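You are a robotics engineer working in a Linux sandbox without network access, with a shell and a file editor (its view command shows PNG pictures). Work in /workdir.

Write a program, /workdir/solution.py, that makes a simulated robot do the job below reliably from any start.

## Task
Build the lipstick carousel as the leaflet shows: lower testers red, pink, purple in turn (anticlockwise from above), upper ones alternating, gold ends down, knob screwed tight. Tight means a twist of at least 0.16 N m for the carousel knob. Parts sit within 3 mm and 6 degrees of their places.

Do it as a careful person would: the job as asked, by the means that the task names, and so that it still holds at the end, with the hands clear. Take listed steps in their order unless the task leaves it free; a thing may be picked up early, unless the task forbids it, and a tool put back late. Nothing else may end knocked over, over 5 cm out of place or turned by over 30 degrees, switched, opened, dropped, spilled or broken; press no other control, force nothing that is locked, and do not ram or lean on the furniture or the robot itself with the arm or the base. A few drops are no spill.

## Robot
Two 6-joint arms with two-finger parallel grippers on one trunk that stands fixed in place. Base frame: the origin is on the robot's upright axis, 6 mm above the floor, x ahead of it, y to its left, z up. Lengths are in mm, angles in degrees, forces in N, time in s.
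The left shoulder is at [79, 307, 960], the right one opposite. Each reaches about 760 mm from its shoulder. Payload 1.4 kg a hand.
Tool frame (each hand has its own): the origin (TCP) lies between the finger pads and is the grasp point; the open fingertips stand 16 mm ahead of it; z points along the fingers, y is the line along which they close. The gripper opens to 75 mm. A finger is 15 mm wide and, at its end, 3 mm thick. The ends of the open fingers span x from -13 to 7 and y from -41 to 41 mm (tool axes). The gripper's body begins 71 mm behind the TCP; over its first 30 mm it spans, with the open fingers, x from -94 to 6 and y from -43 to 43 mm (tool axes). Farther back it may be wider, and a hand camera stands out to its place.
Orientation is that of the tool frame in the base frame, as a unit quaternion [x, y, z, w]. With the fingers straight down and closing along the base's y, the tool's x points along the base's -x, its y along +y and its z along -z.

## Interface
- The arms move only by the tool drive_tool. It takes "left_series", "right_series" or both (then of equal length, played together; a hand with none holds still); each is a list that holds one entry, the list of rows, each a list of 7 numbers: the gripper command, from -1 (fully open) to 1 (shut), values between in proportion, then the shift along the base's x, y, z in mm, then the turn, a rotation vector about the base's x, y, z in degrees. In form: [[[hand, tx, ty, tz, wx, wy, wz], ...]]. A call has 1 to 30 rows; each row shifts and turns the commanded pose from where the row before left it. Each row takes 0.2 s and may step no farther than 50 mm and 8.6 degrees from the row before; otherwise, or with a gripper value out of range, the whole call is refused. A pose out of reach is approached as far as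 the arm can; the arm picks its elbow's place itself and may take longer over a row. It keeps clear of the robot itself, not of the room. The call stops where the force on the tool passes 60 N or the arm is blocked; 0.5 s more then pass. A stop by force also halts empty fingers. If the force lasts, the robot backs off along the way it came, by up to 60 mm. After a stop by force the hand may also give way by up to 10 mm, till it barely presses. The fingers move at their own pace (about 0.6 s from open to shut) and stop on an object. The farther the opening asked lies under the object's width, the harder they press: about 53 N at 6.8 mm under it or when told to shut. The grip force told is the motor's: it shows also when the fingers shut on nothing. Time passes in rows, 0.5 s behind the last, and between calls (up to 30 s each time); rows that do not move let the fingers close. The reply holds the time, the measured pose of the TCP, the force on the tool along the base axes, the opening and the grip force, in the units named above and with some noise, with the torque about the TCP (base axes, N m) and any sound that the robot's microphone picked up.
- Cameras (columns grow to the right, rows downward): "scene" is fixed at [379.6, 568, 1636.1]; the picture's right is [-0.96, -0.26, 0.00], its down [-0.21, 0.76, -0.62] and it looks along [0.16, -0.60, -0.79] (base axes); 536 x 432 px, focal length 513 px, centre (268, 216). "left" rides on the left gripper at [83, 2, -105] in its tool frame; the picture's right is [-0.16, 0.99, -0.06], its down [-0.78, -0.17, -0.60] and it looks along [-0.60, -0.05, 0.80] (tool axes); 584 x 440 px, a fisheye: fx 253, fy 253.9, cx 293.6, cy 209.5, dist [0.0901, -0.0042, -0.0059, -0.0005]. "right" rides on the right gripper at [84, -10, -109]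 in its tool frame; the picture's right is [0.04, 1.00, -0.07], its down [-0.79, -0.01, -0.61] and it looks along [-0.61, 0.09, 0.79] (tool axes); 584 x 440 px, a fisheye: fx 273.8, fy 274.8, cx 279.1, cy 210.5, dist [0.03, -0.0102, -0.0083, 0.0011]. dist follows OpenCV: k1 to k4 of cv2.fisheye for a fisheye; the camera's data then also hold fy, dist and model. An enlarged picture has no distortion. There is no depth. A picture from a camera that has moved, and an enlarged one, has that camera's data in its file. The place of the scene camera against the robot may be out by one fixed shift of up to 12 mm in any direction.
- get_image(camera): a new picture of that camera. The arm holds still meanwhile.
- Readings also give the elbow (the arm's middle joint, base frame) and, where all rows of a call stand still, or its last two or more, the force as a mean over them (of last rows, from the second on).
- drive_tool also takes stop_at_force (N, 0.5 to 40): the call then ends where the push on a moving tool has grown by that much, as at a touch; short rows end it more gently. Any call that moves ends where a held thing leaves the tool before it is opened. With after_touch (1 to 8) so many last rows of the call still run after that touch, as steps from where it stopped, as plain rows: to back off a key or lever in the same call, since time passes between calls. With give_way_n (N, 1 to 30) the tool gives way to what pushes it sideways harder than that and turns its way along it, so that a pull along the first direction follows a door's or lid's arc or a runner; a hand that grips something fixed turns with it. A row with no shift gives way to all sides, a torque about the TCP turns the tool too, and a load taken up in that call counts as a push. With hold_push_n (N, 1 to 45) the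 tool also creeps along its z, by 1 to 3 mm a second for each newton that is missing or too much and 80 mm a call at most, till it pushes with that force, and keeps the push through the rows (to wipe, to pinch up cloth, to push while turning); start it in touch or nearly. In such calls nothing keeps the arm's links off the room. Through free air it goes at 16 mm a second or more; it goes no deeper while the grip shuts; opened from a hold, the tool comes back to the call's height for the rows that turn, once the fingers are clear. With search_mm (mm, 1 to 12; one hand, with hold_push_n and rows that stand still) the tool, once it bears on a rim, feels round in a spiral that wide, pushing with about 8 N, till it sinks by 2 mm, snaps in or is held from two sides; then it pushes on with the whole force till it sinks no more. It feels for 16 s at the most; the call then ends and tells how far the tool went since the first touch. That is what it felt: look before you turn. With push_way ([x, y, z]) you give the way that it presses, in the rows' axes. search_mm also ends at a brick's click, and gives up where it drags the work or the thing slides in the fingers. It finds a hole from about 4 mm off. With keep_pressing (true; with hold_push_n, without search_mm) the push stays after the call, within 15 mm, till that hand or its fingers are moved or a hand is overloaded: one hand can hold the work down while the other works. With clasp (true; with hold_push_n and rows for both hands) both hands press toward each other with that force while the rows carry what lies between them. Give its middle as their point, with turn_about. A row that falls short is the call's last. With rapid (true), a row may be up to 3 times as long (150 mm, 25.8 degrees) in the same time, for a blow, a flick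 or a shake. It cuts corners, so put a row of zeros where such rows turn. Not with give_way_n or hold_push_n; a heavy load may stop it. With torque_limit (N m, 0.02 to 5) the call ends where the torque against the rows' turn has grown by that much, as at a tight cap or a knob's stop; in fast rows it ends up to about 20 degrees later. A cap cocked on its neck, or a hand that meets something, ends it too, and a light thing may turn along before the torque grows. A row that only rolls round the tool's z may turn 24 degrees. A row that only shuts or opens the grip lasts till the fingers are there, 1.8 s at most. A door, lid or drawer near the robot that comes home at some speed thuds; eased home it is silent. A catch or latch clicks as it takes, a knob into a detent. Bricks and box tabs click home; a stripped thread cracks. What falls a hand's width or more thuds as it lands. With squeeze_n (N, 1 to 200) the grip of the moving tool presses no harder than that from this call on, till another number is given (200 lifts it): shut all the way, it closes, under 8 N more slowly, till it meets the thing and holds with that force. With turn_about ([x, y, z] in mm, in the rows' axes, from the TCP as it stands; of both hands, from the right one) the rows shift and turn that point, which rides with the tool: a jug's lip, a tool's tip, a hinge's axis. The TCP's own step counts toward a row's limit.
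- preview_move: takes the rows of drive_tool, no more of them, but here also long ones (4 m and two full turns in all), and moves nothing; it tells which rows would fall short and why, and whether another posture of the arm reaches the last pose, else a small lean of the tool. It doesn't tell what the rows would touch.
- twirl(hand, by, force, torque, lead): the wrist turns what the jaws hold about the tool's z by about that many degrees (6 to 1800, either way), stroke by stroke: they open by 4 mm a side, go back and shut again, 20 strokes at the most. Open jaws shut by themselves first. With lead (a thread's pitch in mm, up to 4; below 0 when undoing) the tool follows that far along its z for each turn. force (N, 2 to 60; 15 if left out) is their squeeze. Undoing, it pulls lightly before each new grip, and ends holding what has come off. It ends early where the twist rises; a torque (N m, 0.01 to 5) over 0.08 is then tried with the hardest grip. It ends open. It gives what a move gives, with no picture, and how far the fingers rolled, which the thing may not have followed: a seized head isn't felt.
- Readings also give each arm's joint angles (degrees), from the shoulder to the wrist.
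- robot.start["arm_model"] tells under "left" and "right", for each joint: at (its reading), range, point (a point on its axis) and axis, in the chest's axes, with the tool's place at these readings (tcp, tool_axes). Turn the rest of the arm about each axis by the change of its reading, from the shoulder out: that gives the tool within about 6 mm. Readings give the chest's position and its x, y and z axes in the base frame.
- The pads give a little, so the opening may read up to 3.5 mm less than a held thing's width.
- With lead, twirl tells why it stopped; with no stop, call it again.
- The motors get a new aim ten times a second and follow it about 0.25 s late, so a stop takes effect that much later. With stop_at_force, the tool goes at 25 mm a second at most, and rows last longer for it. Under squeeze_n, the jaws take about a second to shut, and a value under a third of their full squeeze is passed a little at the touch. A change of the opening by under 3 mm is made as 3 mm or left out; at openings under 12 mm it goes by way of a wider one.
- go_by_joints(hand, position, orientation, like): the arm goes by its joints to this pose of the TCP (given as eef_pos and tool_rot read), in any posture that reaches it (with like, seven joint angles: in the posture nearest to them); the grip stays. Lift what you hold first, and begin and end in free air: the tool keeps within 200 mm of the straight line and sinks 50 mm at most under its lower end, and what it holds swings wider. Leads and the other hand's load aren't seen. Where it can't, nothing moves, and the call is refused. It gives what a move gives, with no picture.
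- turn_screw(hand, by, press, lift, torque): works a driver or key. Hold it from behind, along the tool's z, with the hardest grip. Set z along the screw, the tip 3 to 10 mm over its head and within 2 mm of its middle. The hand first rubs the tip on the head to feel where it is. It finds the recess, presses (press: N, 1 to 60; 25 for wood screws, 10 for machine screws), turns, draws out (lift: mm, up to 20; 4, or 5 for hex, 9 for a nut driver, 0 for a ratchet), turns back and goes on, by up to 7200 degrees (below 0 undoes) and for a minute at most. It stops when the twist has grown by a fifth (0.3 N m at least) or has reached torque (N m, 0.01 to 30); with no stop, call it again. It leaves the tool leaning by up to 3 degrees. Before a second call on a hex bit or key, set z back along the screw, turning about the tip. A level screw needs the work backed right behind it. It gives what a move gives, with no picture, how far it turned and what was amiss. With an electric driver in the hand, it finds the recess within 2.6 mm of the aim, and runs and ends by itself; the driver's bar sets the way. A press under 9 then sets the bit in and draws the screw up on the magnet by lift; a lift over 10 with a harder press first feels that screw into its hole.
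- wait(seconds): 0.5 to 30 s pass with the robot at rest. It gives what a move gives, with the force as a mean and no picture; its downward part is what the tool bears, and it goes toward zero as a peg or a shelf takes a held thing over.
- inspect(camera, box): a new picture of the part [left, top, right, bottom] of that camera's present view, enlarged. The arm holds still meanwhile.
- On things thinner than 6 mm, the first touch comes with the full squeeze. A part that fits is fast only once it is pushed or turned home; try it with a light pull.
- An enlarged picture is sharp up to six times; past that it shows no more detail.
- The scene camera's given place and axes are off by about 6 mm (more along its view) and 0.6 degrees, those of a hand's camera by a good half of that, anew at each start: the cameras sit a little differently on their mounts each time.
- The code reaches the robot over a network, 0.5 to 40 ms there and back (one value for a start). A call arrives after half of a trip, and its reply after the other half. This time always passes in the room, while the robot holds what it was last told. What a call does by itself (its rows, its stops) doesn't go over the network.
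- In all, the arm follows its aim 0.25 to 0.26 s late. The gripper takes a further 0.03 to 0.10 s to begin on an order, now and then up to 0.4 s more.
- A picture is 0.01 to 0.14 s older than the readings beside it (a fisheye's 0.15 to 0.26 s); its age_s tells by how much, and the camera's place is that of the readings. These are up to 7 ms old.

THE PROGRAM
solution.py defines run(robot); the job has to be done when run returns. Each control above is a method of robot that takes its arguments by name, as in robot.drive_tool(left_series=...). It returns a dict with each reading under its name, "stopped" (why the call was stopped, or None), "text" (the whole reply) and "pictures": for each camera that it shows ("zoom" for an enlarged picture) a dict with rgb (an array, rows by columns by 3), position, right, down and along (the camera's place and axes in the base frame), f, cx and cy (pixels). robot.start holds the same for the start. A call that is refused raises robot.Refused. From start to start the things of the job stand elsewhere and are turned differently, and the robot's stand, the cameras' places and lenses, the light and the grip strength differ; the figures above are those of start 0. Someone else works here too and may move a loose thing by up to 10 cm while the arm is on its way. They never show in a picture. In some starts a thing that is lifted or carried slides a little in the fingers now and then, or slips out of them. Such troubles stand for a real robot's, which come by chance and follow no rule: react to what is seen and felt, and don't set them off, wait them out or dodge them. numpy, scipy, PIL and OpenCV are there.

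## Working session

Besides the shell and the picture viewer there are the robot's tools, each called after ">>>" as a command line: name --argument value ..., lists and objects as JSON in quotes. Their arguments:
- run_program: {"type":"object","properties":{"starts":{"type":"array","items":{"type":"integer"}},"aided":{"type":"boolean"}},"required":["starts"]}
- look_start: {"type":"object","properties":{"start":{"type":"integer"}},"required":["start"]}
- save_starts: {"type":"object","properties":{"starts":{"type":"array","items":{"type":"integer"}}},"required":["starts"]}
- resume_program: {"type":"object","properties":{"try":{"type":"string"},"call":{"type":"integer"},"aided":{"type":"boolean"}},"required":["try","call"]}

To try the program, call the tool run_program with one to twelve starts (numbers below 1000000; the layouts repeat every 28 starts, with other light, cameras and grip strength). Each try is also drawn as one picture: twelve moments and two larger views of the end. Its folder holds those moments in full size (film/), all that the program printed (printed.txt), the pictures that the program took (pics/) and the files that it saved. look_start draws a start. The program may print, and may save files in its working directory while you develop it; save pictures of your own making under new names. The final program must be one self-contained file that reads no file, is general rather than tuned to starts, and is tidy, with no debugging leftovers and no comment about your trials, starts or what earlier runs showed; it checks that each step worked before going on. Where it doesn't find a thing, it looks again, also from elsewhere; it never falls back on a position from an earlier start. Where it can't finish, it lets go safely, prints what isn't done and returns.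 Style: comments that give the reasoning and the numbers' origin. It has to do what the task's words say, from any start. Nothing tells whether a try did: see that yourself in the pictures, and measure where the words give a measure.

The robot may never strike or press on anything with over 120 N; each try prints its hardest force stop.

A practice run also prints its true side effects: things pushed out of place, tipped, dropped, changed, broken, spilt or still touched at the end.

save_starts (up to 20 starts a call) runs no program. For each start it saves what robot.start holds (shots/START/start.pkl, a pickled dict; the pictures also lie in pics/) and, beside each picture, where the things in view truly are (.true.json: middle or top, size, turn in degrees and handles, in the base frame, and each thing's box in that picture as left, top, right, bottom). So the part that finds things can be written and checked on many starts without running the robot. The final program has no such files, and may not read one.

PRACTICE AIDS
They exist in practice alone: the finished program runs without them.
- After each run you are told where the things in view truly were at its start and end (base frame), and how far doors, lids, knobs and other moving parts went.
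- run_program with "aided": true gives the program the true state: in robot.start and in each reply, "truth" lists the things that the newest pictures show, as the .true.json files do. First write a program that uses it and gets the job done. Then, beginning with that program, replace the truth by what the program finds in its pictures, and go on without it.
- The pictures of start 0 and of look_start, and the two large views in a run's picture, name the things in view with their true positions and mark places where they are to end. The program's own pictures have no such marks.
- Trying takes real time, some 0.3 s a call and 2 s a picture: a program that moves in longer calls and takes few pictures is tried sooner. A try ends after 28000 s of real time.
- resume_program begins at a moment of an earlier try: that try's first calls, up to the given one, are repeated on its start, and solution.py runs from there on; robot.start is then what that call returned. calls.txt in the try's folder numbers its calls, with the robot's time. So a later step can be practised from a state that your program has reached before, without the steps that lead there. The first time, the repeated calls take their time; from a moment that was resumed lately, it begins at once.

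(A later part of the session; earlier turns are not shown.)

```bash
cd /workdir && cp final_v1.py solution.py; for s in 113 118 127; do echo == $s; grep -E "DROP|TROUBLE| again |waist|set down|: drag|: held|plan (drum|knob)| ends |lettering|TRUTH (drum|knob)" runs/040_start$s/log.txt | awk '/DROP drum/{f=1} f' | cut -c1-150 | awk '{k=$1 $2; if($1=="TRUTH"){k=$3 $4 $5; if(k==last)next; last=k} print}' | grep -v "lettering 0.[12]" | head -42; done
```

```text
== 113
779: DROP drum 7 [598.41 -51.03 900.80]
779: TROUBLE the held thing left the tool
827:      TRUTH drum (591.00 -75.00 773.00) tilt 0 yaw -124.00 est-true [-0.07 1.08 -1.25] lean 0.02
827: again drum ([590.93 -73.92 771.75] [0.00 0.00 1.00] None)
827: plan drum [590.93 -73.92 748.56] 5.52 right <[587.3 -77.8 797.6] h47.1 t45.0>
831:      TRUTH drum (591.00 -75.00 773.00) tilt 0 yaw -124.00 est-true [-1.61 1.27 -0.66] lean 0.14
833:      TRUTH drum (591.00 -75.00 773.00) tilt 0 yaw -124.00 est-true [-1.35 0.15 -0.95] lean 0.09
837: DROP drum 7 [584.63 -41.46 902.49]
837: TROUBLE the held thing left the tool
888:      TRUTH drum (517.00 -184.00 793.00) tilt 180 yaw 58.00 est-true [-1.39 -2.93 3.61] lean 97.55
888: again drum ([515.61 -186.93 796.61] [0.10 0.99 -0.13] None)
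888: waist drum [515.61 -186.93 796.61] [0.10 0.99 -0.13] 5.82 right <[ 513.4 -184.   808.6] h84.1 t-10.0> False
892:  lettering -0.00
892: TROUBLE the drum is not seen where it should be
938:      TRUTH drum (517.00 -184.00 793.00) tilt 180 yaw 58.00 est-true [-0.22 -2.43 3.30] lean 93.97
938: again drum ([516.78 -186.43 796.30] [0.07 0.99 -0.07] None)
942: plan drum [515.05 -209.50 797.90] 0.77 right <[ 511.4 -163.5  803.2] h89.0 t-27.2>
945:  lettering 0.00
945: TROUBLE the drum is not seen where it should be
995: plan drum [515.44 -207.44 793.97] -0.09 right <[ 512.2 -161.8  802. ] h85.6 t-22.6>
998:  lettering 0.01
998: TROUBLE the drum is not seen where it should be
1048: waist drum [516.61 -183.88 793.09] [0.08 1.00 -0.03] 5.82 right <[ 514.3 -181.   805. ] h85.5 t-10.0> False
1051:  lettering -0.04
1051: TROUBLE the drum is not seen where it should be
1101: plan drum [515.02 -206.74 793.67] -1.22 right <[ 511.4 -161.   800.5] h87.4 t-24.6>
1104:  lettering 0.00
1104: TROUBLE the drum is not seen where it should be
1150:      TRUTH drum (517.00 -184.00 793.00) tilt 180 yaw 58.00 est-true [-0.61 -0.01 0.48] lean 92.05
1150: again drum ([516.39 -184.01 793.48] [0.07 1.00 -0.04] None)
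1154: plan drum [514.71 -207.13 794.31] -1.79 right <[ 511.  -161.4  801.1] h87.6 t-24.7>
1157:  lettering 0.01
1157: TROUBLE the drum is not seen where it should be
== 118
558: DROP drum 6 [621.22 -34.77 913.95]
558: TROUBLE the held thing left the tool
606:      TRUTH drum (608.00 -106.00 769.00) tilt 90 yaw -49.00 est-true [2.62 2.31 -2.36] lean 85.52
606: again drum ([610.62 -103.69 766.64] [0.77 0.63 0.08] None)
606: plan drum [593.75 -117.46 764.93] -20.00 None None
606: plan drum [593.75 -117.46 764.93] -20.00 None None
606: waist drum [610.62 -103.69 766.64] [0.77 0.63 0.08] 5.73 right <[ 606.8 -109.7  776.9] h39.2 t35.0> False
610:  lettering -0.05
610:      TRUTH drum (608.00 -106.00 769.00) tilt 90 yaw -49.00 est-true [0.56 1.24 -1.31] lean 88.84
612:  lettering -0.12
612:      TRUTH drum (608.00 -106.00 769.00) tilt 90 yaw -49.00 est-true [-0.37 -0.75 -0.82] lean 89.37
612: TROUBLE the drum is not seen where it should be
663: waist drum [609.54 -104.69 767.82] [-0.75 -0.66 -0.02] 5.28 right <[ 605.  -105.3  779.5] h41.3 t20.0> False
666:      TRUTH drum (608.00 -106.00 769.00) tilt 90 yaw -49.00 est-true [1.04 -0.75 -1.10] lean 90.23
668:      TRUTH drum (608.00 -106.00 769.00) tilt 90 yaw -49.00 est-true [3.14 -4.30 0.10] lean 89.88
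670:      TRUTH drum (608.00 -106.00 769.00) tilt 90 yaw -49.00 est-true [4.40 -5.96 0.85] lean 89.88
674: held drum 0.87 [1.66 2.44 0.20 -0.60 0.50 1.16] None
674: TROUBLE there is no room to set the drum down
678: held drum 0.87 [-0.11 -0.10 0.11 0.11 0.29 -0.08] None
678: TROUBLE there is no room to set the drum down
682: held drum 0.76 [0.29 0.37 -0.37 0.11 -0.11 0.35] None
682: TROUBLE the drum cannot be fitted as it is held
686: held drum 0.75 [0.08 0.24 -0.21 0.02 -0.02 0.28] None
686: TROUBLE there is no room to set the drum down
690: held drum 0.77 [0.09 -0.19 0.33 0.38 -0.42 -0.48] None
690: TROUBLE there is no room to set the drum down
694: held drum 0.74 [-0.31 -0.12 0.05 -0.28 0.31 0.16] None
694: TROUBLE the drum cannot be fitted as it is held
== 127
644: DROP drum 4 [669.14 -101.03 938.18]
644: TROUBLE the held thing left the tool
692:      TRUTH drum (713.00 -61.00 768.00) tilt 90 yaw 91.00 est-true [0.70 2.19 -2.44] lean 88.43
692: again drum ([713.70 -58.81 765.56] [1.00 0.02 0.03] None)
692: plan drum [690.42 -59.31 764.92] -20.00 None None
692: plan drum [690.42 -59.31 764.92] -20.00 None None
692: waist drum [713.70 -58.81 765.56] [1.00 0.02 0.03] 5.82 right <[704.5 -60.8 773.8] h1.2 t50.0> False
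696:  lettering 0.02
696:      TRUTH drum (713.00 -61.00 768.00) tilt 90 yaw 91.00 est-true [0.05 -0.62 -1.50] lean 90.84
698:  lettering -0.01
698:      TRUTH drum (713.00 -61.00 768.00) tilt 90 yaw 91.00 est-true [-2.82 1.74 -3.58] lean 89.33
700:  lettering 0.00
700:      TRUTH drum (713.00 -61.00 768.00) tilt 90 yaw 91.00 est-true [-2.39 2.04 -3.28] lean 91.46
702:  lettering 0.01
702:      TRUTH drum (713.00 -61.00 768.00) tilt 90 yaw 91.00 est-true [-2.61 2.89 -3.57] lean 91.14
704:  lettering -0.00
704:      TRUTH drum (713.00 -61.00 768.00) tilt 90 yaw 91.00 est-true [-2.73 3.75 -3.55] lean 90.77
706:  lettering 0.00
706:      TRUTH drum (713.00 -61.00 768.00) tilt 90 yaw 91.00 est-true [-2.49 4.04 -3.14] lean 91.69
708:  lettering 0.01
708:      TRUTH drum (713.00 -61.00 768.00) tilt 90 yaw 91.00 est-true [-2.64 4.50 -3.51] lean 90.18
710:  lettering 0.00
710:      TRUTH drum (713.00 -61.00 768.00) tilt 90 yaw 91.00 est-true [-2.36 4.73 -2.99] lean 90.66
714: held drum 0.78 [-0.29 -0.70 2.32 0.25 -5.40 0.08] None
714: set down drum <[ 440.9 -410.2  774.1] h-97.5 t43.9> 5
715: TROUBLE the right arm stopped: stopped in row 5 (right hand): the held thing left the tool; the commanded pose is now the measured one
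764:      TRUTH drum (626.00 11.00 768.00) tilt 90 yaw 1.00 est-true [2.20 0.99 -2.02] lean 89.81
764: again drum ([628.20 11.99 765.98] [-0.02 1.00 0.00] None)
764: waist drum [628.20 11.99 765.98] [-0.02 1.00 0.00] 4.46 left <[625.5  29.  776.9] h91.3 t-25.0> False
768:      TRUTH drum (626.00 11.00 768.00) tilt 90 yaw 1.00 est-true [0.68 -0.58 -2.05] lean 90.03
770:      TRUTH drum (626.00 11.00 768.00) tilt 90 yaw 1.00 est-true [1.58 -0.39 -1.71] lean 89.22
772:      TRUTH drum (626.00 11.00 768.00) tilt 90 yaw 1.00 est-true [1.16 -0.29 -2.40] lean 88.95
774:      TRUTH drum (626.00 11.00 768.00) tilt 90 yaw 1.00 est-true [1.40 0.53 -2.13] lean 88.93
776:      TRUTH drum (626.00 11.00 768.00) tilt 90 yaw 1.00 est-true [1.41 -0.42 -1.25] lean 88.97
778:      TRUTH drum (626.00 11.00 768.00) tilt 90 yaw 1.00 est-true [0.53 0.02 -1.75] lean 88.90
782: held drum 0.80 [-0.37 -0.63 2.01 -0.50 -0.00 -0.71] None
782: set down drum <[555.  300.5 791. ] h0.0 t57.1> 3
788:      TRUTH drum (556.00 301.00 770.00) tilt 0 yaw -40.00 est-true [0.74 0.77 0.18] lean 0.14
788: plan drum [556.70 301.81 746.88] 6.00 left <[551.4 301.7 796.1] h0.2 t45.0>
791:      TRUTH drum (556.00 301.00 770.00) tilt 0 yaw -40.00 est-true [0.50 0.23 0.04] lean 0.15
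793:      TRUTH drum (556.00 301.00 770.00) tilt 0 yaw -40.00 est-true [0.54 -0.04 -0.44] lean 0.22
797: DROP drum 5 [581.96 205.43 854.39]
```

```bash
cd /workdir && n=$(grep -n "TROUBLE the pink" runs/040_start123/log.txt | cut -d: -f1); head -$n runs/040_start123/log.txt | grep -E " enter |: put |  move right" | tail -62 | head -30 | cut -c1-150; head -$n runs/040_start123/log.txt | tail -10 | cut -c1-200
```

```text
163: put pink tester (33.86 0 0)
164:   move right 14 <[462.2 -33.4 858.3] h33.3 t45.2> miss [0.26 -0.34 0.53 -1.01 -0.18 -0.24] F [-1.20 -0.70 0.60] op 17.00
166:  enter [0.31 4.62 -13.29] lean 0.79
167:   move right 3 <[459.8 -29.4 847.6] h34.1 t45.2> miss [-0.03 -0.07 -0.23 0.42 0.26 0.05] F [0.40 -0.60 0.00] op 17.00
169:  enter [-0.24 -2.21 -2.62] lean 0.52
170:   move right 1 <[460.3 -30.9 847.3] h33.8 t45.2> miss [0.01 -0.01 -0.20 0.28 0.08 0.00] F [0.20 -0.20 -1.10] op 17.00
172:  enter [0.35 -0.85 -1.76] lean 0.30
173:   move right 3 <[461.5 -30.2 842.7] h33.8 t45.4> miss [0.00 0.28 -0.17 0.42 0.23 0.10] F [-1.10 -0.40 1.30] op 17.00
175:  enter [-1.39 -0.37 1.52] lean 0.62
176:   move right 3 <[461.6 -29.8 841.9] h33.8 t45.5> miss [-0.04 0.67 -0.13 0.24 0.08 -0.10] F [-1.20 -1.40 2.10] op 17.00
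178:  enter [-1.27 -0.18 1.54] lean 0.76
179:   move right 3 <[461.8 -29.6 841.8] h33.8 t45.4> miss [0.05 0.68 0.19 -0.38 0.07 -0.00] F [-3.40 -2.40 2.40] op 17.00
181:  enter [-1.29 -0.18 1.54] lean 0.77
182:   move right 3 <[461.9 -29.6 841.8] h33.8 t45.3> miss [-0.01 0.73 0.13 -0.34 0.05 -0.00] F [-1.90 -1.80 3.00] op 17.00
184:  enter [-1.25 -0.17 1.55] lean 0.67
185:   move right 2 <[461.  -30.2 843.4] h33.8 t45.0> miss [0.03 -0.53 0.18 -0.23 -0.01 0.00] F [-0.10 -1.50 -0.70] op 17.00
187:  enter [0.42 -0.36 2.04] lean 0.36
188:   move right 2 <[462.4 -29.3 842.9] h33.9 t45.5> miss [-0.02 0.63 -0.18 0.34 0.10 0.10] F [-1.40 -1.20 1.60] op 17.00
190:  enter [-2.03 -0.14 0.72] lean 0.66
191:   move right 3 <[462.3 -29.3 842.6] h33.9 t45.6> miss [-0.03 0.83 -0.11 0.15 0.05 -0.00] F [-1.90 -0.80 2.80] op 17.00
193:  enter [-1.97 -0.14 0.73] lean 0.70
194:   move right 2 <[461.5 -29.9 846. ] h33.9 t45.5> miss [0.02 -0.14 0.10 -0.30 -0.01 0.00] F [0.20 -1.00 -0.60] op 17.00
196:  enter [0.03 -0.06 -0.39] lean 0.41
197:   move right 2 <[462.1 -29.4 850.7] h33.9 t46.0> miss [0.06 0.07 -0.01 0.26 0.01 -0.00] F [0.20 0.00 -0.80] op 17.00
199:  enter [-1.35 -0.03 -5.29] lean 0.89
200:   move right 3 <[461.9 -29.6 844. ] h33.9 t45.8> miss [0.04 0.03 -0.35 0.81 -0.00 0.00] F [-0.90 -0.20 0.60] op 16.90
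202:  enter [-1.06 0.00 0.86] lean 0.61
203:   move right 3 <[461.7 -29.8 841.6] h33.9 t45.6> miss [-0.08 0.59 -0.05 -0.12 -0.01 0.00] F [-2.60 -0.90 3.30] op 16.90
205:  enter [-1.10 -0.07 1.67] lean 0.71
206:   move right 3 <[461.6 -29.8 841.5] h33.9 t45.6> miss [0.02 0.77 -0.00 -0.21 0.01 0.00] F [-3.40 -1.00 3.60] op 16.90
253:    find pink tester 0.87 0.78 0.67 0.80
253:    find pink tester 0.91 0.89 0.54 0.81
253:    find large plate 0.78 0.79 1.00 0.83
253:    find large plate 0.85 0.74 0.99 0.85
253:    meas ((pink tester [-0.04 -0.03 0.00 -0.04 0.06 0.00]) (large plate [0.06 -0.13 -0.00 1.33 -1.68 -0.10])) (0.83 0.89 0.80 0.80) [0.04 -0.26 0.01 -0.00 0.01 0.00]
253:      TRUTH pink tester (466.00 -26.00 810.00) tilt 1 yaw -125.00 est-true [-1.08 -0.68 -0.50] lean 1.29
253:      TRUTH large plate (509.00 -3.00 779.00) tilt 2 yaw -33.00 est-true [-1.40 -1.14 -0.50] lean 2.14
253:  enter [-1.16 0.27 1.73] lean 1.29
254:   move right 2 <[460.6 -29.3 841. ] h34.0 t46.5> miss [0.09 0.72 -0.01 -0.19 -0.07 -0.00] F [-3.00 -0.80 4.00] op 16.90
254: TROUBLE the pink tester would not go in
```

```bash
cd /workdir; ls; wc -l src/*; ls dev | head -100
```

```text
dev
final_v1.py
pics
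runs
shots
solution.py
src
src_old2
src_old3
src_old4
src_old5
src_old6
start0
   140 src/00_head.py
   128 src/10_kin.py
   306 src/20_shapes.py
   421 src/30_vision.py
   212 src/40_arm.py
    86 src/50_calib.py
   313 src/60_bench.py
   127 src/70_plan.py
   487 src/80_build.py
   170 src/85_knob.py
   228 src/90_main.py
  2618 total
_all.py
a.png
all0.png
all12.png
all24.png
b.png
build.sh
dims.py
drums.py
e1.py
e2.py
e3.py
e4.py
e5.py
e6.py
e7.py
e8.py
e9.py
ed.py
exp_base.py
fitk.py
hooks.py
kin.py
kn.py
knobs.json
lg.sh
lib.py
lm.py
m.py
m1.py
mont.py
moves.py
mv.py
rec.py
replay.py
resume.sh
rr.py
sfm.py
st.py
t1.py
t10.py
t11.py
t12.py
t13.py
t14.py
t15.py
t16.py
t17.py
t18.py
t19.py
t2.py
t20.py
t21.py
t22.py
t23.py
t24.py
t25.py
t26.py
t27.py
t28.py
t29.py
t3.py
t30.py
t31.py
t32.py
t33.py
t34.py
t35.py
t4.py
t40.py
t41.py
t42.py
t43.py
t44.py
t45.py
t46.py
t47.py
t5.py
t50.py
t51.py
t52.py
t53.py
t54.py
t55.py
t6.py
t7.py
t8.py
t9.py
x_drop.py
x_drop2.py
x_pin.py
x_pin2.py
x_tight.py
```

```bash
cd /workdir; cat src/00_head.py src/20_shapes.py
```

```text
"""Builds the lipstick carousel with two soft arms, guided by the hand cameras.

The leaflet's order: thrust ring, large plate, six testers, spacer tube, thrust
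ring, small plate, four testers, sign drum, knob.

The arms' readings are several degrees off, far more than the fits allow.  So
the program first calibrates both arms on the carousel's foot, then finds every
part by matching its outline, and steers each grip and each fit by what the
cameras show: one hand works while the other looks on from the side.

Units are mm, degrees (radians where said), N and s; places are in the base frame.
"""
import contextlib
import copy
import itertools

import cv2
import numpy as np
from scipy import ndimage
from scipy.optimize import linear_sum_assignment
from scipy.sparse.csgraph import shortest_path
from scipy.spatial import ConvexHull, Delaunay
from scipy.spatial.distance import cdist
from scipy.spatial.transform import Rotation

UP = np.array([0.0, 0.0, 1.0])


class Trouble(Exception):
    """A step did not work out; the caller may try it anew."""


class Unfinished(Exception):
    """No further try would help."""


class BadHold(Trouble):
    """The part has to be set down and gripped anew."""


class Lost(Trouble):
    def __init__(self, part):
        super().__init__(f"the {part} is not seen where it should be")
        self.part = part


# --------------------------------------------------------------------------
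# Geometry
# --------------------------------------------------------------------------

def norm(v):
    return np.linalg.norm(v, axis=-1)


def unit(v):
    v = np.asarray(v, float)
    return v / np.maximum(norm(v), 1e-9)[..., None]


def turn(degrees):
    """Matrix of a rotation vector."""
    return cv2.Rodrigues(np.radians(np.asarray(degrees, float)))[0]


def turn_of(matrix):
    """Rotation vector of a matrix."""
    return Rotation.from_matrix(matrix).as_rotvec(degrees=True)


def turn_onto(a, b):
    """The shortest rotation vector that takes direction a to direction b."""
    axis = np.cross(a, b)
    return unit(axis) * np.degrees(np.arctan2(norm(axis), np.dot(a, b)))


def level(heading):
    """The level unit vector of a heading."""
    return np.array([np.cos(np.radians(heading)), np.sin(np.radians(heading)), 0.0])


def bearing(v):
    return np.degrees(np.arctan2(v[1], v[0]))


def wrap(angle, period=360.0):
    return (angle + period / 2) % period - period / 2


def box(xs, ys, zs):
    return np.array(list(itertools.product(xs, ys, zs)), float)


def attitude(heading, tilt, roll=0.0):
    """Tool axes with the fingers tilted from straight down toward a heading.

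    Without roll the jaws close along a level line and the camera hangs under the hand.
    """
    return turn([0, 0, heading]) @ turn([0, -tilt, 0]) @ np.diag([-1.0, 1.0, -1.0]) @ turn([0, 0, roll])


def heading_of(axes):
    return wrap(bearing(axes[:, 1]) - 90.0)


class Pose:
    """A place p and axes R."""

    def __init__(self, p, R=None):
        self.p = np.array(p, float)
        self.R = np.eye(3) if R is None else np.array(R, float)

    def __matmul__(self, other):
        return Pose(self.p + self.R @ other.p, self.R @ other.R)

    def inverse(self):
        return Pose(-self.R.T @ self.p, self.R.T)

    def out(self, points):
        """Own coordinates to outer ones."""
        return np.asarray(points, float) @ self.R.T + self.p

    def into(self, points):
        """Outer coordinates to own ones."""
        return (np.asarray(points, float) - self.p) @ self.R

    def shifted(self, by):
        return Pose(self.p + by, self.R)

    def turned(self, by, about):
        Q = turn(by)
        return Pose(about + Q @ (self.p - about), Q @ self.R)

    def plus(self, step):
        """Shifted by step[:3] and turned by step[3:] about its own origin."""
        return Pose(self.p + step[:3], turn(step[3:]) @ self.R)

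    def minus(self, other):
        return np.r_[self.p - other.p, turn_of(self.R @ other.R.T)]


# --------------------------------------------------------------------------
# Shapes of the parts and of the hand
# --------------------------------------------------------------------------
# Every part is turned about an upright axis.  A profile lists its corners from
# the underside outward and up: radius, height, whether the corner shows as a
# line inside the outline, and the paint of the face that follows.  The sizes
# were measured on enlarged pictures and hold for a foot of 136 mm; the kit's
# common scale is measured in the survey.

FOOT = [(0, 0, 0, None), (68, 0, 0, "maroon"), (68, 7, 0, None), (66.9, 8.6, 0, None), (65.8, 9.5, 0, "maroon"),
        (17, 18, 0, None), (4.9, 18, 0, None), (4.9, 204.2, 0, None), (3.55, 206, 0, None), (3.55, 216.5, 0, None),
        (2.8, 217.6, 0, None), (0, 217.6, 0, None)]
RING = [(5.4, 2, 0, None), (7.5, 0, 1, "steel"), (16.3, 0, 0, None), (16.95, 0.5, 0, "steel"), (16.95, 3.5, 1, "black"),
        (16.95, 5.5, 1, "steel"), (16.95, 8.5, 0, None), (16.3, 9, 0, "steel"), (7.5, 9, 1, None), (5.4, 7, 1, None),
        (5.4, 2, 0, None)]
SPACER = [(5.4, 2, 0, None), (7.5, 0, 0, "maroon"), (10.9, 0, 0, "maroon"), (10.9, 50, 0, "maroon"),
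          (5.4, 50, 1, None), (5.4, 40, 0, None)]
DRUM = [(5.4, 2, 0, None), (7.5, 0, 0, "maroon"), (21.95, 0, 0, "maroon"), (21.95, 46, 0, "maroon"),
        (5.4, 46, 1, None), (5.4, 36, 0, None)]
KNOB = [(4, 8, 0, None), (4, 1.5, 0, None), (5.5, 0, 0, "gold"), (9, 0, 0, "gold"), (9, 3.9, 0, None),
        (14.95, 3.9, 0, "gold"), (14.95, 13.8, 1, None), (14.95, 16.2, 0, None), (14.2, 17.4, 0, "gold"),
        (6.5, 21.6, 0, "gold"), (0, 22, 0, None)]
TESTER = [(0, 0, 0, "gold"), (8.85, 0, 0, None), (9.35, 0.55, 0, "gold"), (9.4, 25.5, 1, "cap"), (9.4, 66, 0, None),
          (9.2, 67.5, 0, None), (6, 69.8, 0, "cap"), (0, 70, 0, None)]
CUP = [(13.3, 4, 0, "cream"), (13.25, 19.4, 0, None), (12.9, 20, 0, None), (11.6, 20, 0, None), (10.1, 18.5, 1, None),
       (10.1, 4, 0, None)]
# One of the rack's cups, with its share of the rack's floor.
SOCKET = [(34, 0, 0, None), (34, 4, 0, None), (13.2, 4, 0, None), (13.2, 19, 0, None), (10, 19, 0, None)]
SEAT, CUP_DEPTH = FOOT[5][1], CUP[2][1] - CUP[0][1]


def plate_profile(radius):
    return [(5.4, 2, 0, None), (7.5, 0, 1, "cream"), (radius, 0, 1, "gold"), (radius, 3.3, 1, "cream"),
            (14, 4, 0, "cream"), (14, 36, 1, "cream"), (5.4, 36, 1, None), (5.4, 26, 0, None)]


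class Shape:
    """Turned pieces, each (x, y, profile), and the cylinders (x, y, radius, low, high) that they fill."""

    def __init__(self, pieces, solids, cups=()):
        self.pieces = [(np.array([x, y, 0.0]), np.array([c[:3] for c in profile], float), [c[3] for c in profile])
                       for x, y, profile in pieces]
        self.solids = np.array(solids, float)
        self.cups = np.array(cups, float)
        self.radius, self.height = self.pieces[0][1][:, :2].max(axis=0)
        self.skin, self.skin_normals, self.skin_paints = self._skin()

    def _skin(self):
        """Points all over the faces, about 5 mm apart (9 on the wide discs)."""
        points, normals, paints = [], [], []
        for centre, corners, faces in self.pieces:
            for (r0, z0, _), (r1, z1, _), paint in zip(corners, corners[1:], faces):
                length = np.hypot(r1 - r0, z1 - z0)
                step = 9.0 if abs(r1 - r0) > 30 else 5.0
                rows = int(np.ceil(length / step))
                for share in (np.arange(rows) + 0.5) / rows:
                    r, z = r0 + share * (r1 - r0), z0 + share * (z1 - z0)
                    out = circle(max(5, int(2 * np.pi * r / step)))
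                    points.append(centre + r * out + z * UP)
                    normals.append((out * (z1 - z0) - UP * (r1 - r0)) / length)
                    paints += [paint or ""] * len(out)
        return np.vstack(points), np.vstack(normals), np.array(paints)

    def outline(self, eye, pixel):
        """Points on the lines seen from eye, about 5 pixels (of that size) apart, their tangents and normals."""
        found = []
        for centre, corners, _ in self.pieces:
            e = eye - centre
            run = np.diff(corners[:, :2], axis=0)
            lengths = norm(run)
            normals = np.c_[run[:, 1], -run[:, 0]] / lengths[:, None]
            for k, (r, z, marked) in enumerate(corners[:-1]):
                nr, nz = normals[k]
                # The two lines along which a flank turns away from the eye.
                if abs(nr) > 0.35 and lengths[k] > 2.5:
                    cosine = (r - nz * (e[2] - z) / nr) / max(np.hypot(e[0], e[1]), 1e-6)
                    count = int(np.clip(lengths[k] / (5 * pixel), 1, 40))
                    along = corners[k, :2] + np.outer((np.arange(count) + 0.5) / count, run[k])
                    for sign in (-1, 1) if nr > 0 and abs(cosine) < 1 else ():
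                        out = level(bearing(e) + sign * np.degrees(np.arccos(cosine)))
                        found.append(np.c_[centre + np.outer(along[:, 0], out) + np.outer(along[:, 1], UP),
                                           np.tile(np.r_[nr * UP - nz * out, nr * out + nz * UP], (count, 1))])
                if k == 0:
                    continue
                # A corner shows where one of its faces is turned away, or as a marked line
                # where both faces are seen at least 2 pixels wide.
                out = circle(int(np.clip(2 * np.pi * r / (5 * pixel), 12, 120 if r > 30 else 60)))
                points = r * out + z * UP
                sight = unit(e - points)
                facing = np.c_[np.sum(sight * out, axis=1), sight[:, 2]] @ normals[k - 1:k + 1].T
                convex = run[k - 1, 0] * run[k, 1] - run[k - 1, 1] * run[k, 0] > 0
                shows = (facing[:, 0] * facing[:, 1] < 0) & convex
                if marked:
                    shows |= (facing * lengths[k - 1:k + 1]).min(axis=1) > min(2 * pixel, 0.8)
                mean = unit(normals[k - 1] + normals[k])
                found.append(np.c_[centre + points, np.cross(UP, out), mean[0] * out + mean[1] * UP][shows])
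        return np.hsplit(np.vstack(found), 3)


def circle(count):
    angles = (np.arange(count) + 0.5) * 2 * np.pi / count
    return np.c_[np.cos(angles), np.sin(angles), np.zeros(count)]


def ball(middle, radius):
    return middle + radius * np.vstack([circle(8), UP, -UP])


def plain_shape(profile):
    radius, height = np.max([c[:2] for c in profile], axis=0)
    return Shape([(0, 0, profile)], [(0, 0, radius, 0, height)])


def plate_shape(radius, count, pitch_radius):
    cups = [pitch_radius * level(360.0 * i / count) + CUP[0][1] * UP for i in range(count)]
    return Shape([(0, 0, plate_profile(radius))] + [(x, y, CUP) for x, y, _ in cups],
                 [(0, 0, radius, 0, 4), (0, 0, 14, 4, 36)] + [(x, y, 13.2, 4, 20) for x, y, _ in cups], cups)


SHAPES = {"foot": Shape([(0, 0, FOOT)],
                        [(0, 0, 68, 0, 9), (0, 0, 30, 9, 16), (0, 0, 5, 9, 204), (0, 0, 3.6, 204, 217)]),
          "ring": plain_shape(RING), "spacer": plain_shape(SPACER), "drum": plain_shape(DRUM),
          "knob": Shape([(0, 0, KNOB)], [(0, 0, 14.9, 3.9, 16.5), (0, 0, 9, 0, 20)]),
          "tester": Shape([(0, 0, TESTER)], [(0, 0, 9.4, 0, 68), (0, 0, 6, 68, 70)]),
          "socket": Shape([(0, 0, SOCKET)], [(0, 0, 34, 0, 4), (0, 0, 13.2, 4, 19)]),
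          "carousel": plain_shape([(0, 0, 0, None), (70, 0, 0, None), (70, 30, 0, None), (55, 198, 0, None),
                                   (0, 228, 0, None)]),
          "large plate": plate_shape(69, 6, 52.2), "small plate": plate_shape(59, 4, 42.3)}


class Part:
    """A thing of the kit.  Its pose is that of the middle of its underside."""

    def __init__(self, kind, pose, scale, colour=None):
        self.kind, self.pose, self.scale, self.colour = kind, pose, scale, colour
        self.shape = SHAPES[kind]
        self.sunk = -1.0        # up to this height a cup of the rack hides it
        self.riders = {}        # the testers on a plate, by the numbers of their cups

    def __str__(self):
        return f"{self.colour} {self.kind}" if self.colour else self.kind

    def at(self, pose):
        twin = copy.copy(self)
        twin.pose = pose
        return twin

    def reversed(self):
        """A twin in the same place, end for end."""
        return self.at(self.pose.turned(180 * self.pose.R[:, 0], self.middle))

    @property
    def axis(self):
        return self.pose.R[:, 2]

    @property
    def radius(self):
        return self.scale * self.shape.radius

    @property
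    def height(self):
        return self.scale * self.shape.height

    @property
    def middle(self):
        return self.pose.p + self.axis * self.height / 2

    @property
    def top(self):
        return self.pose.p + self.axis * self.height

    @property
    def badge(self):
        """A point amid the part's own paint: on a disc, in a tester's cap, else in the middle."""
        return self.pose.p + self.axis * (6 if self.shape.radius > 50 else self.height * (0.8 if self.colour else 0.5))

    @property
    def reach(self):
        """The radius of a ball about the middle that holds it all."""
        return np.hypot(self.radius, self.height / 2)

    @property
    def lean(self):
        return norm(turn_onto(UP, self.axis)) if self.axis[2] > -0.9999 else 180.0

    @property
    def fallen(self):
        return self.axis[2] < 0.978     # by over 12 degrees

    def cloud(self):
        return self.pose.out(self.scale * self.shape.skin)

    def distance(self, points):
        """Of each point from the part's cylinders; below zero inside."""
        local, solids = self.pose.into(points)[:, None], self.scale * self.shape.solids
        aside = norm(local[..., :2] - solids[:, :2]) - solids[:, 2]
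        return np.maximum(aside, np.maximum(solids[:, 3] - local[..., 2], local[..., 2] - solids[:, 4])).min(axis=1)

    def hides(self, points, eye, grow):
        """Which points the part's cylinders, grown by that much, hide from eye."""
        a = self.pose.into(points)
        d = self.pose.into(eye) - a
        d[np.abs(d[:, 2]) < 1e-6, 2] = 1e-6
        hidden = np.zeros(len(a), bool)
        dd = d[:, 0] ** 2 + d[:, 1] ** 2 + 1e-9
        for x, y, r, low, high in self.scale * self.shape.solids:
            ox, oy = a[:, 0] - x, a[:, 1] - y
            nearest = -(ox * d[:, 0] + oy * d[:, 1]) / dd
            half = np.sqrt(np.maximum(nearest ** 2 - (ox ** 2 + oy ** 2 - (r + grow) ** 2) / dd, 0))
            t0, t1 = (low - grow - a[:, 2]) / d[:, 2], (high + grow - a[:, 2]) / d[:, 2]
            enter = np.maximum(nearest - half, np.minimum(t0, t1))
            leave = np.minimum(nearest + half, np.maximum(t0, t1))
            # A ray that starts inside a cylinder, as from a rounded corner, has to cross 5 mm of it.
            hidden |= (enter < 1) & (leave > np.where(enter > 0, enter, 5.0 / norm(d)))
        return hidden


class Block:
    """A convex piece of the hand."""

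    def __init__(self, corners):
        hull = ConvexHull(corners)
        self.corners = hull.points[hull.vertices]
        planes = np.unique(np.round(hull.equations, 4), axis=0)
        self.normals, self.offsets = planes[:, :3], planes[:, 3]

    def distance(self, points):
        return (points @ self.normals.T + self.offsets).max(axis=1)

    def hides(self, points, eye, grow):
        here = points @ self.normals.T + self.offsets - grow
        there = eye @ self.normals.T + self.offsets - grow
        with np.errstate(divide="ignore", invalid="ignore"):
            cut = here / (here - there)
        enter = np.where(there < here, cut, 0.0).max(axis=1).clip(0, None)
        return enter < np.where(there > here, cut, 1.0).min(axis=1).clip(None, 1)


FULL_OPENING = 75.0
# A finger's cross sections, measured on side and front views of the hand: tool z,
# its span in tool x, and its thickness outward from the pad.
FINGER = [(16, -5, 6.3, 3), (-9, -26.5, 6.3, 7), (-40, -57, 6.3, 17.5), (-52, -94, 6.3, 20), (-66, -94, 6.3, 20)]


class OpenFingers:
    """The outline of the wide open fingers in their own camera; it tells how that camera sits."""

    # Each line's ends: tool x, distance outward from the pad, tool z.
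    LINES = [((6.3, 15.0, -33), (6.3, 8.3, -13)), ((6.3, 6.5, -6), (6.3, 3.5, 13)),
             ((5.8, 2.3, 15.6), (5.8, 0.8, 15.6)), ((4, 0, 16), (-4, 0, 16)), ((-7, 0, 13.5), (-22, 0, -4))]
    solids, radius, height = np.zeros((0, 5)), 50.0, 0.0

    def __init__(self):
        ends = np.array([[(x, sign * (FULL_OPENING / 2 + out), z) for x, out, z in line]
                         for line in self.LINES for sign in (-1, 1)])
        shares = np.linspace(0, 1, 8)[:, None, None]
        self.points = (ends[:, 0] + shares * (ends[:, 1] - ends[:, 0])).reshape(-1, 3)
        self.tangents = np.tile(unit(ends[:, 1] - ends[:, 0]), (len(shares), 1))
        self.skin = box([6.3], (-40, 40), range(-30, 11, 5))
        self.skin_normals = np.tile([1.0, 0, 0], (len(self.skin), 1))
        self.skin_paints = np.full(len(self.skin), "black")

    def outline(self, eye, pixel):
        return self.points, self.tangents, 0 * self.points


SHAPES["fingers"] = OpenFingers()


class HandShape:
    """The hand in its tool frame, as convex blocks; each finger's blocks ride on its pad."""

    def __init__(self, mount):
        self.fingers = [(sign, Block(np.vstack([box((back, front), (0, sign * thick), [z])
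                                                for z, back, front, thick in pair])))
                        for sign in (-1, 1) for pair in zip(FINGER, FINGER[1:])]
        axis, behind = np.array([-44.6, 0, 0]), mount.out([0, 0, -10.5])
        rod = box([0], (-5, 5), (-5, 5))
        self.camera = Block(mount.out(box((-10, 10), (-10, 10), (-21, 0))))
        self.body = [Block(box((-94, 6.3), (-43, 43), (-58, -82))),
                     Block(box((-90, -70), (-20, 20), (-82, -106))),
                     Block(np.vstack([axis + 31 * circle(8) + z * UP for z in (-82, -190)])),
                     Block(np.vstack([behind + rod, axis + behind[2] * UP + rod])), self.camera]

    def blocks(self, opening):
        """Each block with the shift that it has at this opening."""
        return ([(block, np.array([0, sign * opening / 2, 0])) for sign, block in self.fingers]
                + [(block, np.zeros(3)) for block in self.body])


class HandAt:
    """The hand at a pose, as something that hides things."""

    def __init__(self, shape, pose, opening):
        self.blocks, self.pose = shape.blocks(opening), pose
        self.middle, self.reach = pose.out([-10, 0, -90]), 125.0

    def hides(self, points, eye, grow):
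        points, eye = self.pose.into(points), self.pose.into(eye)
        hidden = np.zeros(len(points), bool)
        for block, shift in self.blocks:
            if block.distance((eye - shift)[None])[0] > 12:      # not the camera's own housing
                hidden |= block.hides(points - shift, eye - shift, grow)
        return hidden
```

```bash
cd /workdir; cat src/60_bench.py
```

```text
# --------------------------------------------------------------------------
# The bench: what stands where
# --------------------------------------------------------------------------

LARGE_PARTS = [(kind, None) for kind in ("large plate", "small plate", "drum")]
SMALL_PARTS = ([("tester", colour) for colour in 2 * CAP_COLOURS]
               + [(kind, None) for kind in ("spacer", "knob", "ring", "ring")])
BODY_PAINTS = {"foot": "maroon", "large plate": "cream", "small plate": "cream", "drum": "maroon", "spacer": "maroon",
               "knob": "gold", "ring": "steel"}
RACK_FLOOR = 4.0
REACH = 785.0       # on the counter, no fingertip gets farther from its shoulder
RESTS = {"left": (340, 310, 1030), "right": (240, -470, 1000)}      # the left arm has a shelf behind it
# Lookout posts (x, y outward, z, heading inward, tilt).  Near the middle they clear the
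# post on a counter of ordinary height; together they vary every joint, for the calibration.
LOOKOUTS = [(350, 280, 1040, 25, 15), (400, 150, 1030, 30, 15), (400, 90, 1030, 0, 22), (450, 130, 1030, 15, 40),
            (450, 240, 1030, -20, 22), (450, 400, 1000, 10, 20), (520, 380, 950, 50, 25), (560, 320, 930, 70, 32),
            (590, 310, 930, 25, 28)]


class Bench:
    def __init__(self, robot):
        self.robot = robot
        self.arms = self.left, self.right = Arm(robot, "left"), Arm(robot, "right")
        self.left.other, self.right.other = self.right, self.left
        self.parts, self.foot, self.clutter = [], None, np.zeros((0, 3))
        self.scale, self.table = 1.0, 740.0     # first guesses; both are measured in the survey

    def retire(self, arm):
        """Back and outward, clear of the work."""
        rest = Pose(RESTS[arm.side], attitude(-20 * arm.sign, 10))
        if norm(rest.p - arm.pose.p) > 15 or norm(rest.minus(arm.pose)[3:]) > 3:
            Room(self, arm).travel(rest)

    def tour(self, arm):
        """Wide pictures from all lookout posts that an empty hand can go to."""
        views = []
        for x, y, z, heading, tilt in () if arm.held else LOOKOUTS:
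            pose, room = Pose([x, arm.sign * y, z], attitude(-arm.sign * heading, tilt)), Room(self, arm)
            if room.gap(arm.posture_for(pose)[0]) > ENOUGH:
                room.travel(pose)
                arm.open_wide()
                views.append(arm.look(arm.camera.out([[-0.9, -0.25, 1], [0.9, -0.25, 1]])))
        self.retire(arm)
        return views

    def overview(self, arm):
        """A hand's whole picture, with the grain smoothed away."""
        picture = self.robot.get_image(camera=arm.side)["pictures"][arm.side]
        return cv2.GaussianBlur(np.float32(picture["rgb"]), (0, 0), 1.5)

    def change(self, arm, before):
        """How much the counter has changed since a resting hand's overview; the hand may have crept by a pixel."""
        pixels = np.float32([arm.fisheye(box(range(400, 780, 4), range(-440, 441, 4), [self.table + 10]))])
        now, then, high, low = (cv2.remap(image, pixels, None, cv2.INTER_LINEAR)[0] for image in
                                (self.overview(arm), before, cv2.dilate(before, None), cv2.erode(before, None)))
        now, scale = now / np.median(now, axis=0), np.median(then, axis=0)
        return np.maximum(now - high / scale, low / scale - now).max()

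    def steady_tour(self):
        """Each arm tours while the other keeps watch; if something is moved meanwhile, they begin anew."""
        for arm in self.arms:
            self.retire(arm)
        for _ in range(3):
            views, changes = [], []
            for arm in self.arms:
                before = self.overview(arm.other)
                views += self.tour(arm)
                changes.append(self.change(arm.other, before))
            note('overview change', changes)  #D
            if max(changes) < 0.17:       # of the counter's brightness; the grain makes about 0.05
                break
        return views

    def place_views(self, views):
        for view in views:
            arm = view.arm
            tool = arm.kin.truth(view.reading)
            view.expected = view.pose = tool @ arm.mount()
            view.hands[0] = HandAt(arm.shape, tool, view.reading.opening)

    def fit_arms(self, views, finds):
        sightings = [sighting for find in finds for sighting in find.sightings]
        for find in finds:
            for sighting in find.sightings:
                sighting.part = find.original
        for slack in (300, 30, 6, 3, 2, 1.5):
            if slack < 5:
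                for sighting in sightings:
                    sighting.trace()
                    sighting.match(slack)
            calibrate(self, sightings, slack)
        note('calib', len(sightings), np.array([v.pose.minus(v.arm.kin.truth(v.reading) @ v.arm.mount()) for v in views]).std(0), np.mean([s.share() for s in sightings]), 100 * self.scale, self.table)  #D
        self.place_views(views)

    def find_foot(self, views):
        """The foot is by far the thickest maroon patch; seen from all sides, it calibrates the arms."""
        places = []
        for view in views:
            maroon = cv2.medianBlur(np.uint8(suits(view.shades(), "maroon") > 0.5), 9)
            _, thickness, _, pixel = cv2.minMaxLoc(cv2.distanceTransform(maroon, cv2.DIST_L2, 3))
            place = view.on_level(pixel, self.table)
            if thickness * view.pose.into(place)[2] / view.f > 25:
                places.append(place)
        if len(places) < 4:
            raise Trouble("the carousel's foot is not to be seen")
        self.foot = Part("foot", Pose(np.median(places, axis=0)), self.scale)
        self.parts.append(self.foot)
        for shift, angle in ((14, 2.5), (3, 0.6)):
            finds = [Find([view], self.foot, Belief(self.foot.pose, shift, shift, angle, angle, view.expected.p))
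                     for view in views]
            least = 0.85 * np.median([find.edges for find in finds])
            self.fit_arms(views, [find for find in finds if find.edges > least])

    def likely_places(self, part, views, others):
        """Places on the counter where the views agree on the part's paint, the likeliest first."""
        paint = part.colour or BODY_PAINTS[part.kind]
        xs, ys = np.arange(330, 850, 4.0), np.arange(-560, 560, 4.0)
        grid = np.stack(np.meshgrid(xs, ys, part.badge[2], indexing="ij"), axis=-1)[:, :, 0]
        votes, voters = np.zeros(grid.shape[:2]), np.full(grid.shape[:2], 0.3)
        for view in views:
            pixels = view.project(grid)
            vote = view.paint(paint, pixels)
            # A view in which a (black) finger is in the way has no say.
            weight = view.covers(pixels) * np.maximum(1 - view.paint("black", pixels), vote)
            weight = weight * (300 / norm(grid - view.pose.p)).clip(0, 1) ** 2
            votes, voters = votes + weight * vote, voters + weight
        votes, size = votes / voters, min(part.radius, 50) / 4
        votes = ndimage.gaussian_filter(votes, 0.5 * size) - 0.5 * ndimage.gaussian_filter(votes, 1.5 * size)
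        peaks = (votes == ndimage.maximum_filter(votes, int(2 * size) + 1)) & (votes > 0.05)
        places = grid[peaks][np.argsort(-votes[peaks])]
        places = places[cdist(places[:, :2], [arm.kin.shoulder[:2] for arm in self.arms]).min(axis=1) < REACH]
        for other in others:
            places = places[other.distance(places - (part.badge[2] - part.pose.p[2] - 5) * UP) > 2]
        return places

    def best_views(self, part, views, others, most):
        """The views that show most of a part."""
        cloud, others = thinned(part.cloud(), 30), [other for other in others if other is not part]
        worth = [view.sees(cloud, others).mean() ** 2 * view.f / norm(part.middle - view.pose.p) for view in views]
        return [views[i] for i in np.argsort(worth)[::-1][:most] if worth[i] > 0.1]

    def bareness(self, find, others):
        """How much of what shows right round a find is grey; a print on a box has no counter round it."""
        points = np.r_[find.part.middle[:2], self.table] + (find.part.reach + 6) * circle(24)
        shades = [view.pick(view.shades(), view.project(points[view.sees(points, others, find.part)]))[:, 1]
                  for view in (sighting.view for sighting in find.sightings)]
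        return np.mean(np.concatenate([[0], *shades]) < 0.25)

    def rate(self, part, views, others):
        """Seeks a part about where it is thought to be; gives the score, and a twin at the pose found."""
        find = Find(self.best_views(part, views, others, 3), part, resting(part, 2.0), others)
        score = find.score * (1.0 if part.colour else min(1.0, 0.4 + self.bareness(find, others)))
        if find.part.fallen and not part.colour:        # only a tester is long enough to lean on something
            score *= 0.92 * (abs(wrap(find.part.lean, 90)) < 10)
        note('  candidate', part, find.part.middle, find.part.lean, find.score, score)  #D
        return score * all(other.distance(find.part.middle[None])[0] > 5 for other in others), find.part

    def search(self, part, views, others, most=20):
        """Rates the likeliest places on the counter for a part with the lean and the height that it has."""
        ratings, cups = [], len(part.shape.cups)
        spins = range(0, 360, 30) if part.fallen else range(0, 360 // cups, 15) if cups else ()
        for place in self.likely_places(part, views, others)[:most]:
            trial = part.at(part.pose.shifted(place - part.badge))
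            if spins:
                chosen = self.best_views(trial, views, others, 1 + part.fallen)
                trial = max((Find(chosen, part, resting(trial.at(trial.pose.turned([0, 0, spin], place)), 4.0), others)
                             for spin in spins), key=lambda find: find.score).part
            ratings.append(self.rate(trial, views, others))
            if max(score for score, _ in ratings) > (GOOD if len(ratings) < 6 else FAIR):
                break
        return ratings

    def settle(self, ratings, views, others):
        """The best rated twin, if any is good enough; a doubtful one is looked at again, enlarged."""
        for score, twin in sorted(ratings, key=lambda rating: -rating[0])[:3]:
            for view in self.best_views(twin, views, others, 1) if 0.3 < score < FAIR else ():
                Room(self, view.arm).travel(view.arm.kin.truth(view.reading))
                closer, twin = self.rate(twin, [view.arm.look(ball(twin.middle, twin.reach + 8))], others)
                note('closer', twin, score, closer)  #D
                score = closer + 0.3 * (score - 0.3)
                self.retire(view.arm)
            if score >= FAIR:
                return twin
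        return None

    def find_parts(self, views, wanted):
        """Gives those that it did not find."""
        missing = []
        for kind, colour in wanted:
            part = Part(kind, Pose([0, 0, self.table]), self.scale, colour)
            if colour:
                part.pose, part.sunk = part.pose.shifted(RACK_FLOOR * self.scale * UP), CUP_DEPTH
            twin = self.settle(self.search(part, views, self.parts), views, self.parts)
            note('search', part, twin and twin.pose.p)  #D
            if twin:
                self.parts.append(twin)
            else:
                missing.append((kind, colour and "cap"))
        return missing

    def sort_colours(self, views):
        """Shares out the colours among the testers, two of each; that is surer than naming each on its own."""
        testers, colours, costs = [part for part in self.parts if part.colour], 2 * CAP_COLOURS, []
        for tester in testers:
            shades = [view.pick(view.shades(), view.project(points))
                      for view in self.best_views(tester, views, self.parts, 6)
                      for paint, points in Sighting(view, tester, self.parts).painted().items() if paint != "gold"]
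            hue, saturation, brightness = np.vstack(shades or [[0, 0, 1]]).T[:3]
            off = np.median([wrap(hue), saturation, np.log(brightness)], axis=1) - [CAP_SHADES[c] for c in colours]
            costs.append(norm(off / SHADE_SPREAD) ** 2)
            note('  shade', tester, off[0] + CAP_SHADES[colours[0]], costs[-1][:5])  #D
        for i, j in zip(*linear_sum_assignment(costs)):
            testers[i].colour = colours[j]

    def recalibrate(self, views):
        finds = []
        for part in self.parts:
            belief = Belief(part.pose, 1.8, 1.2, 0, spin_of(part, 1))
            most = 3 if part.colour else len(views) if part.radius > 50 else 6      # wide discs tell the most
            finds += [Find([view], part, belief, self.parts) for view in self.best_views(part, views, self.parts, most)]
        self.fit_arms(views, [find for find in finds if find.edges > 0.5 and find.fit > 0.55])

    def find_clutter(self, views):
        """Columns of points over the counter, away from the kit, behind which no view shows bare counter."""
        levels = self.table + np.arange(7, 100, 7)
        points = box(np.arange(400, 740, 6), np.arange(-560, 520, 6), levels)
        bare, filled = np.zeros(len(points)), np.zeros(len(points))
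        for view in views:
            pixels = view.project(points)
            saturation, brightness = view.pick(view.shades(), pixels).T[1:3]
            bare += view.covers(pixels) & (saturation < 0.35) & (brightness > 0.6)
            filled += view.covers(pixels) & (saturation > 0.35)
        solid = (bare < 1) & (filled >= 3)
        for part in self.parts:
            solid[solid] = part.distance(points[solid]) > 14
        self.clutter = points[np.logical_and.accumulate(solid.reshape(-1, len(levels)), axis=1).ravel()]

    def interpret(self, views):
        """Calibrates the arms and finds the kit in the pictures of a tour."""
        for arm in self.arms:
            own = [view for view in views if view.arm is arm]
            balance_colours(arm, own, self.table)
            find_mount(arm, own)
        self.place_views(views)
        self.find_foot(views)
        missing = []
        for wanted in (LARGE_PARTS, SMALL_PARTS):
            missing = self.find_parts(views, missing + wanted)
            self.recalibrate(views)
        missing = self.find_parts(views, missing)
        if missing:
            raise Trouble("not to be seen: " + ", ".join(kind for kind, _ in missing))
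        self.sort_colours(views)
        self.parts += [Part("socket", Pose(np.r_[part.pose.p[:2], self.table]), self.scale)
                       for part in self.parts if part.colour]
        self.find_clutter(views)
        # Surely on the counter: amid the kit, and a little farther to the right, where the counter runs on.
        self.ground = Delaunay([part.pose.p[:2] + shift for part in self.parts for shift in ([0, 0], [10, -160])])

    def stances(self, part, floors):
        """Twins of a part in the ways in which it may have come to rest on floors of these heights."""
        leans = {"tester": (0, 90, 50), "knob": (0, 90, 180), "spacer": (0, 90), "drum": (0, 90)}.get(part.kind, [0])
        for lean, floor in itertools.product(leans, floors):
            twin = part.at(Pose([0, 0, floor + part.radius * np.sin(np.radians(lean))], turn([lean, 0, 0])))
            twin.sunk = -1.0
            if floor > self.table and part.colour:      # in a cup, or across the cups
                twin.sunk = -1.0 if lean else CUP_DEPTH
                twin.pose = twin.pose.shifted(10.0 * (lean == 90) * UP)
            yield twin

    def find_again(self, loose, suspect, views, floors):
        """Checks on the loose parts, and seeks those that were moved or have fallen; gives those not found."""
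        others = [part for part in self.parts if part.kind != "socket"]
        ratings = {part: [self.rate(part, views, [other for other in others if other is not part])] for part in loose}
        astray = [part for part in loose if ratings[part][0][0] < (FAIR if part is suspect else LIKELY)]
        others = [part for part in others if part not in astray]
        twins = {part: ratings[part][0][1] for part in loose if part not in astray}
        for part in astray:
            # In doubt it is where it was; and an empty cup of the rack looks much like a ring.
            ratings[part] = [(score + 0.04, twin) for score, twin in ratings[part]]
            taken = others + [other for other in self.parts if (other.kind, part.kind) == ("socket", "ring")]
            for trial in self.stances(part, floors):
                if max(score for score, _ in ratings[part]) < GOOD:
                    ratings[part] += self.search(trial, views, taken, 3 if trial.fallen else 20)
            twin = self.settle(ratings[part], views, others)
            note('again', part, twin and (twin.middle, twin.axis, check(twin)))  #D
            if twin:
                twins[part] = twin
                others.append(twin)
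        shifts = [twin.pose.p - part.pose.p for part, twin in twins.items() if min(part.sunk, twin.sunk) > 0]
        for part in self.parts:
            if part in twins:
                part.pose, part.sunk = twins[part].pose, twins[part].sunk
            elif part.kind == "socket" and shifts:        # the rack goes with its testers
                part.pose = part.pose.shifted(np.median(shifts, axis=0) * [1, 1, 0])
        self.find_clutter(views)
        return [part for part in loose if part not in twins]

    def survey(self):
        """Tours until the whole kit is found."""
        for _ in range(3):
            try:
                return self.interpret(self.steady_tour())
            except Trouble as trouble:
                print(f"Looking again, for {trouble}.")
                note('AGAIN', trouble)  #D
                self.parts, self.scale = [], 1.0
                for arm in self.arms:
                    arm.kin.errors = ERROR_MEAN.copy()
                    arm.refresh()
        raise Trouble("the kit was not found complete")
```

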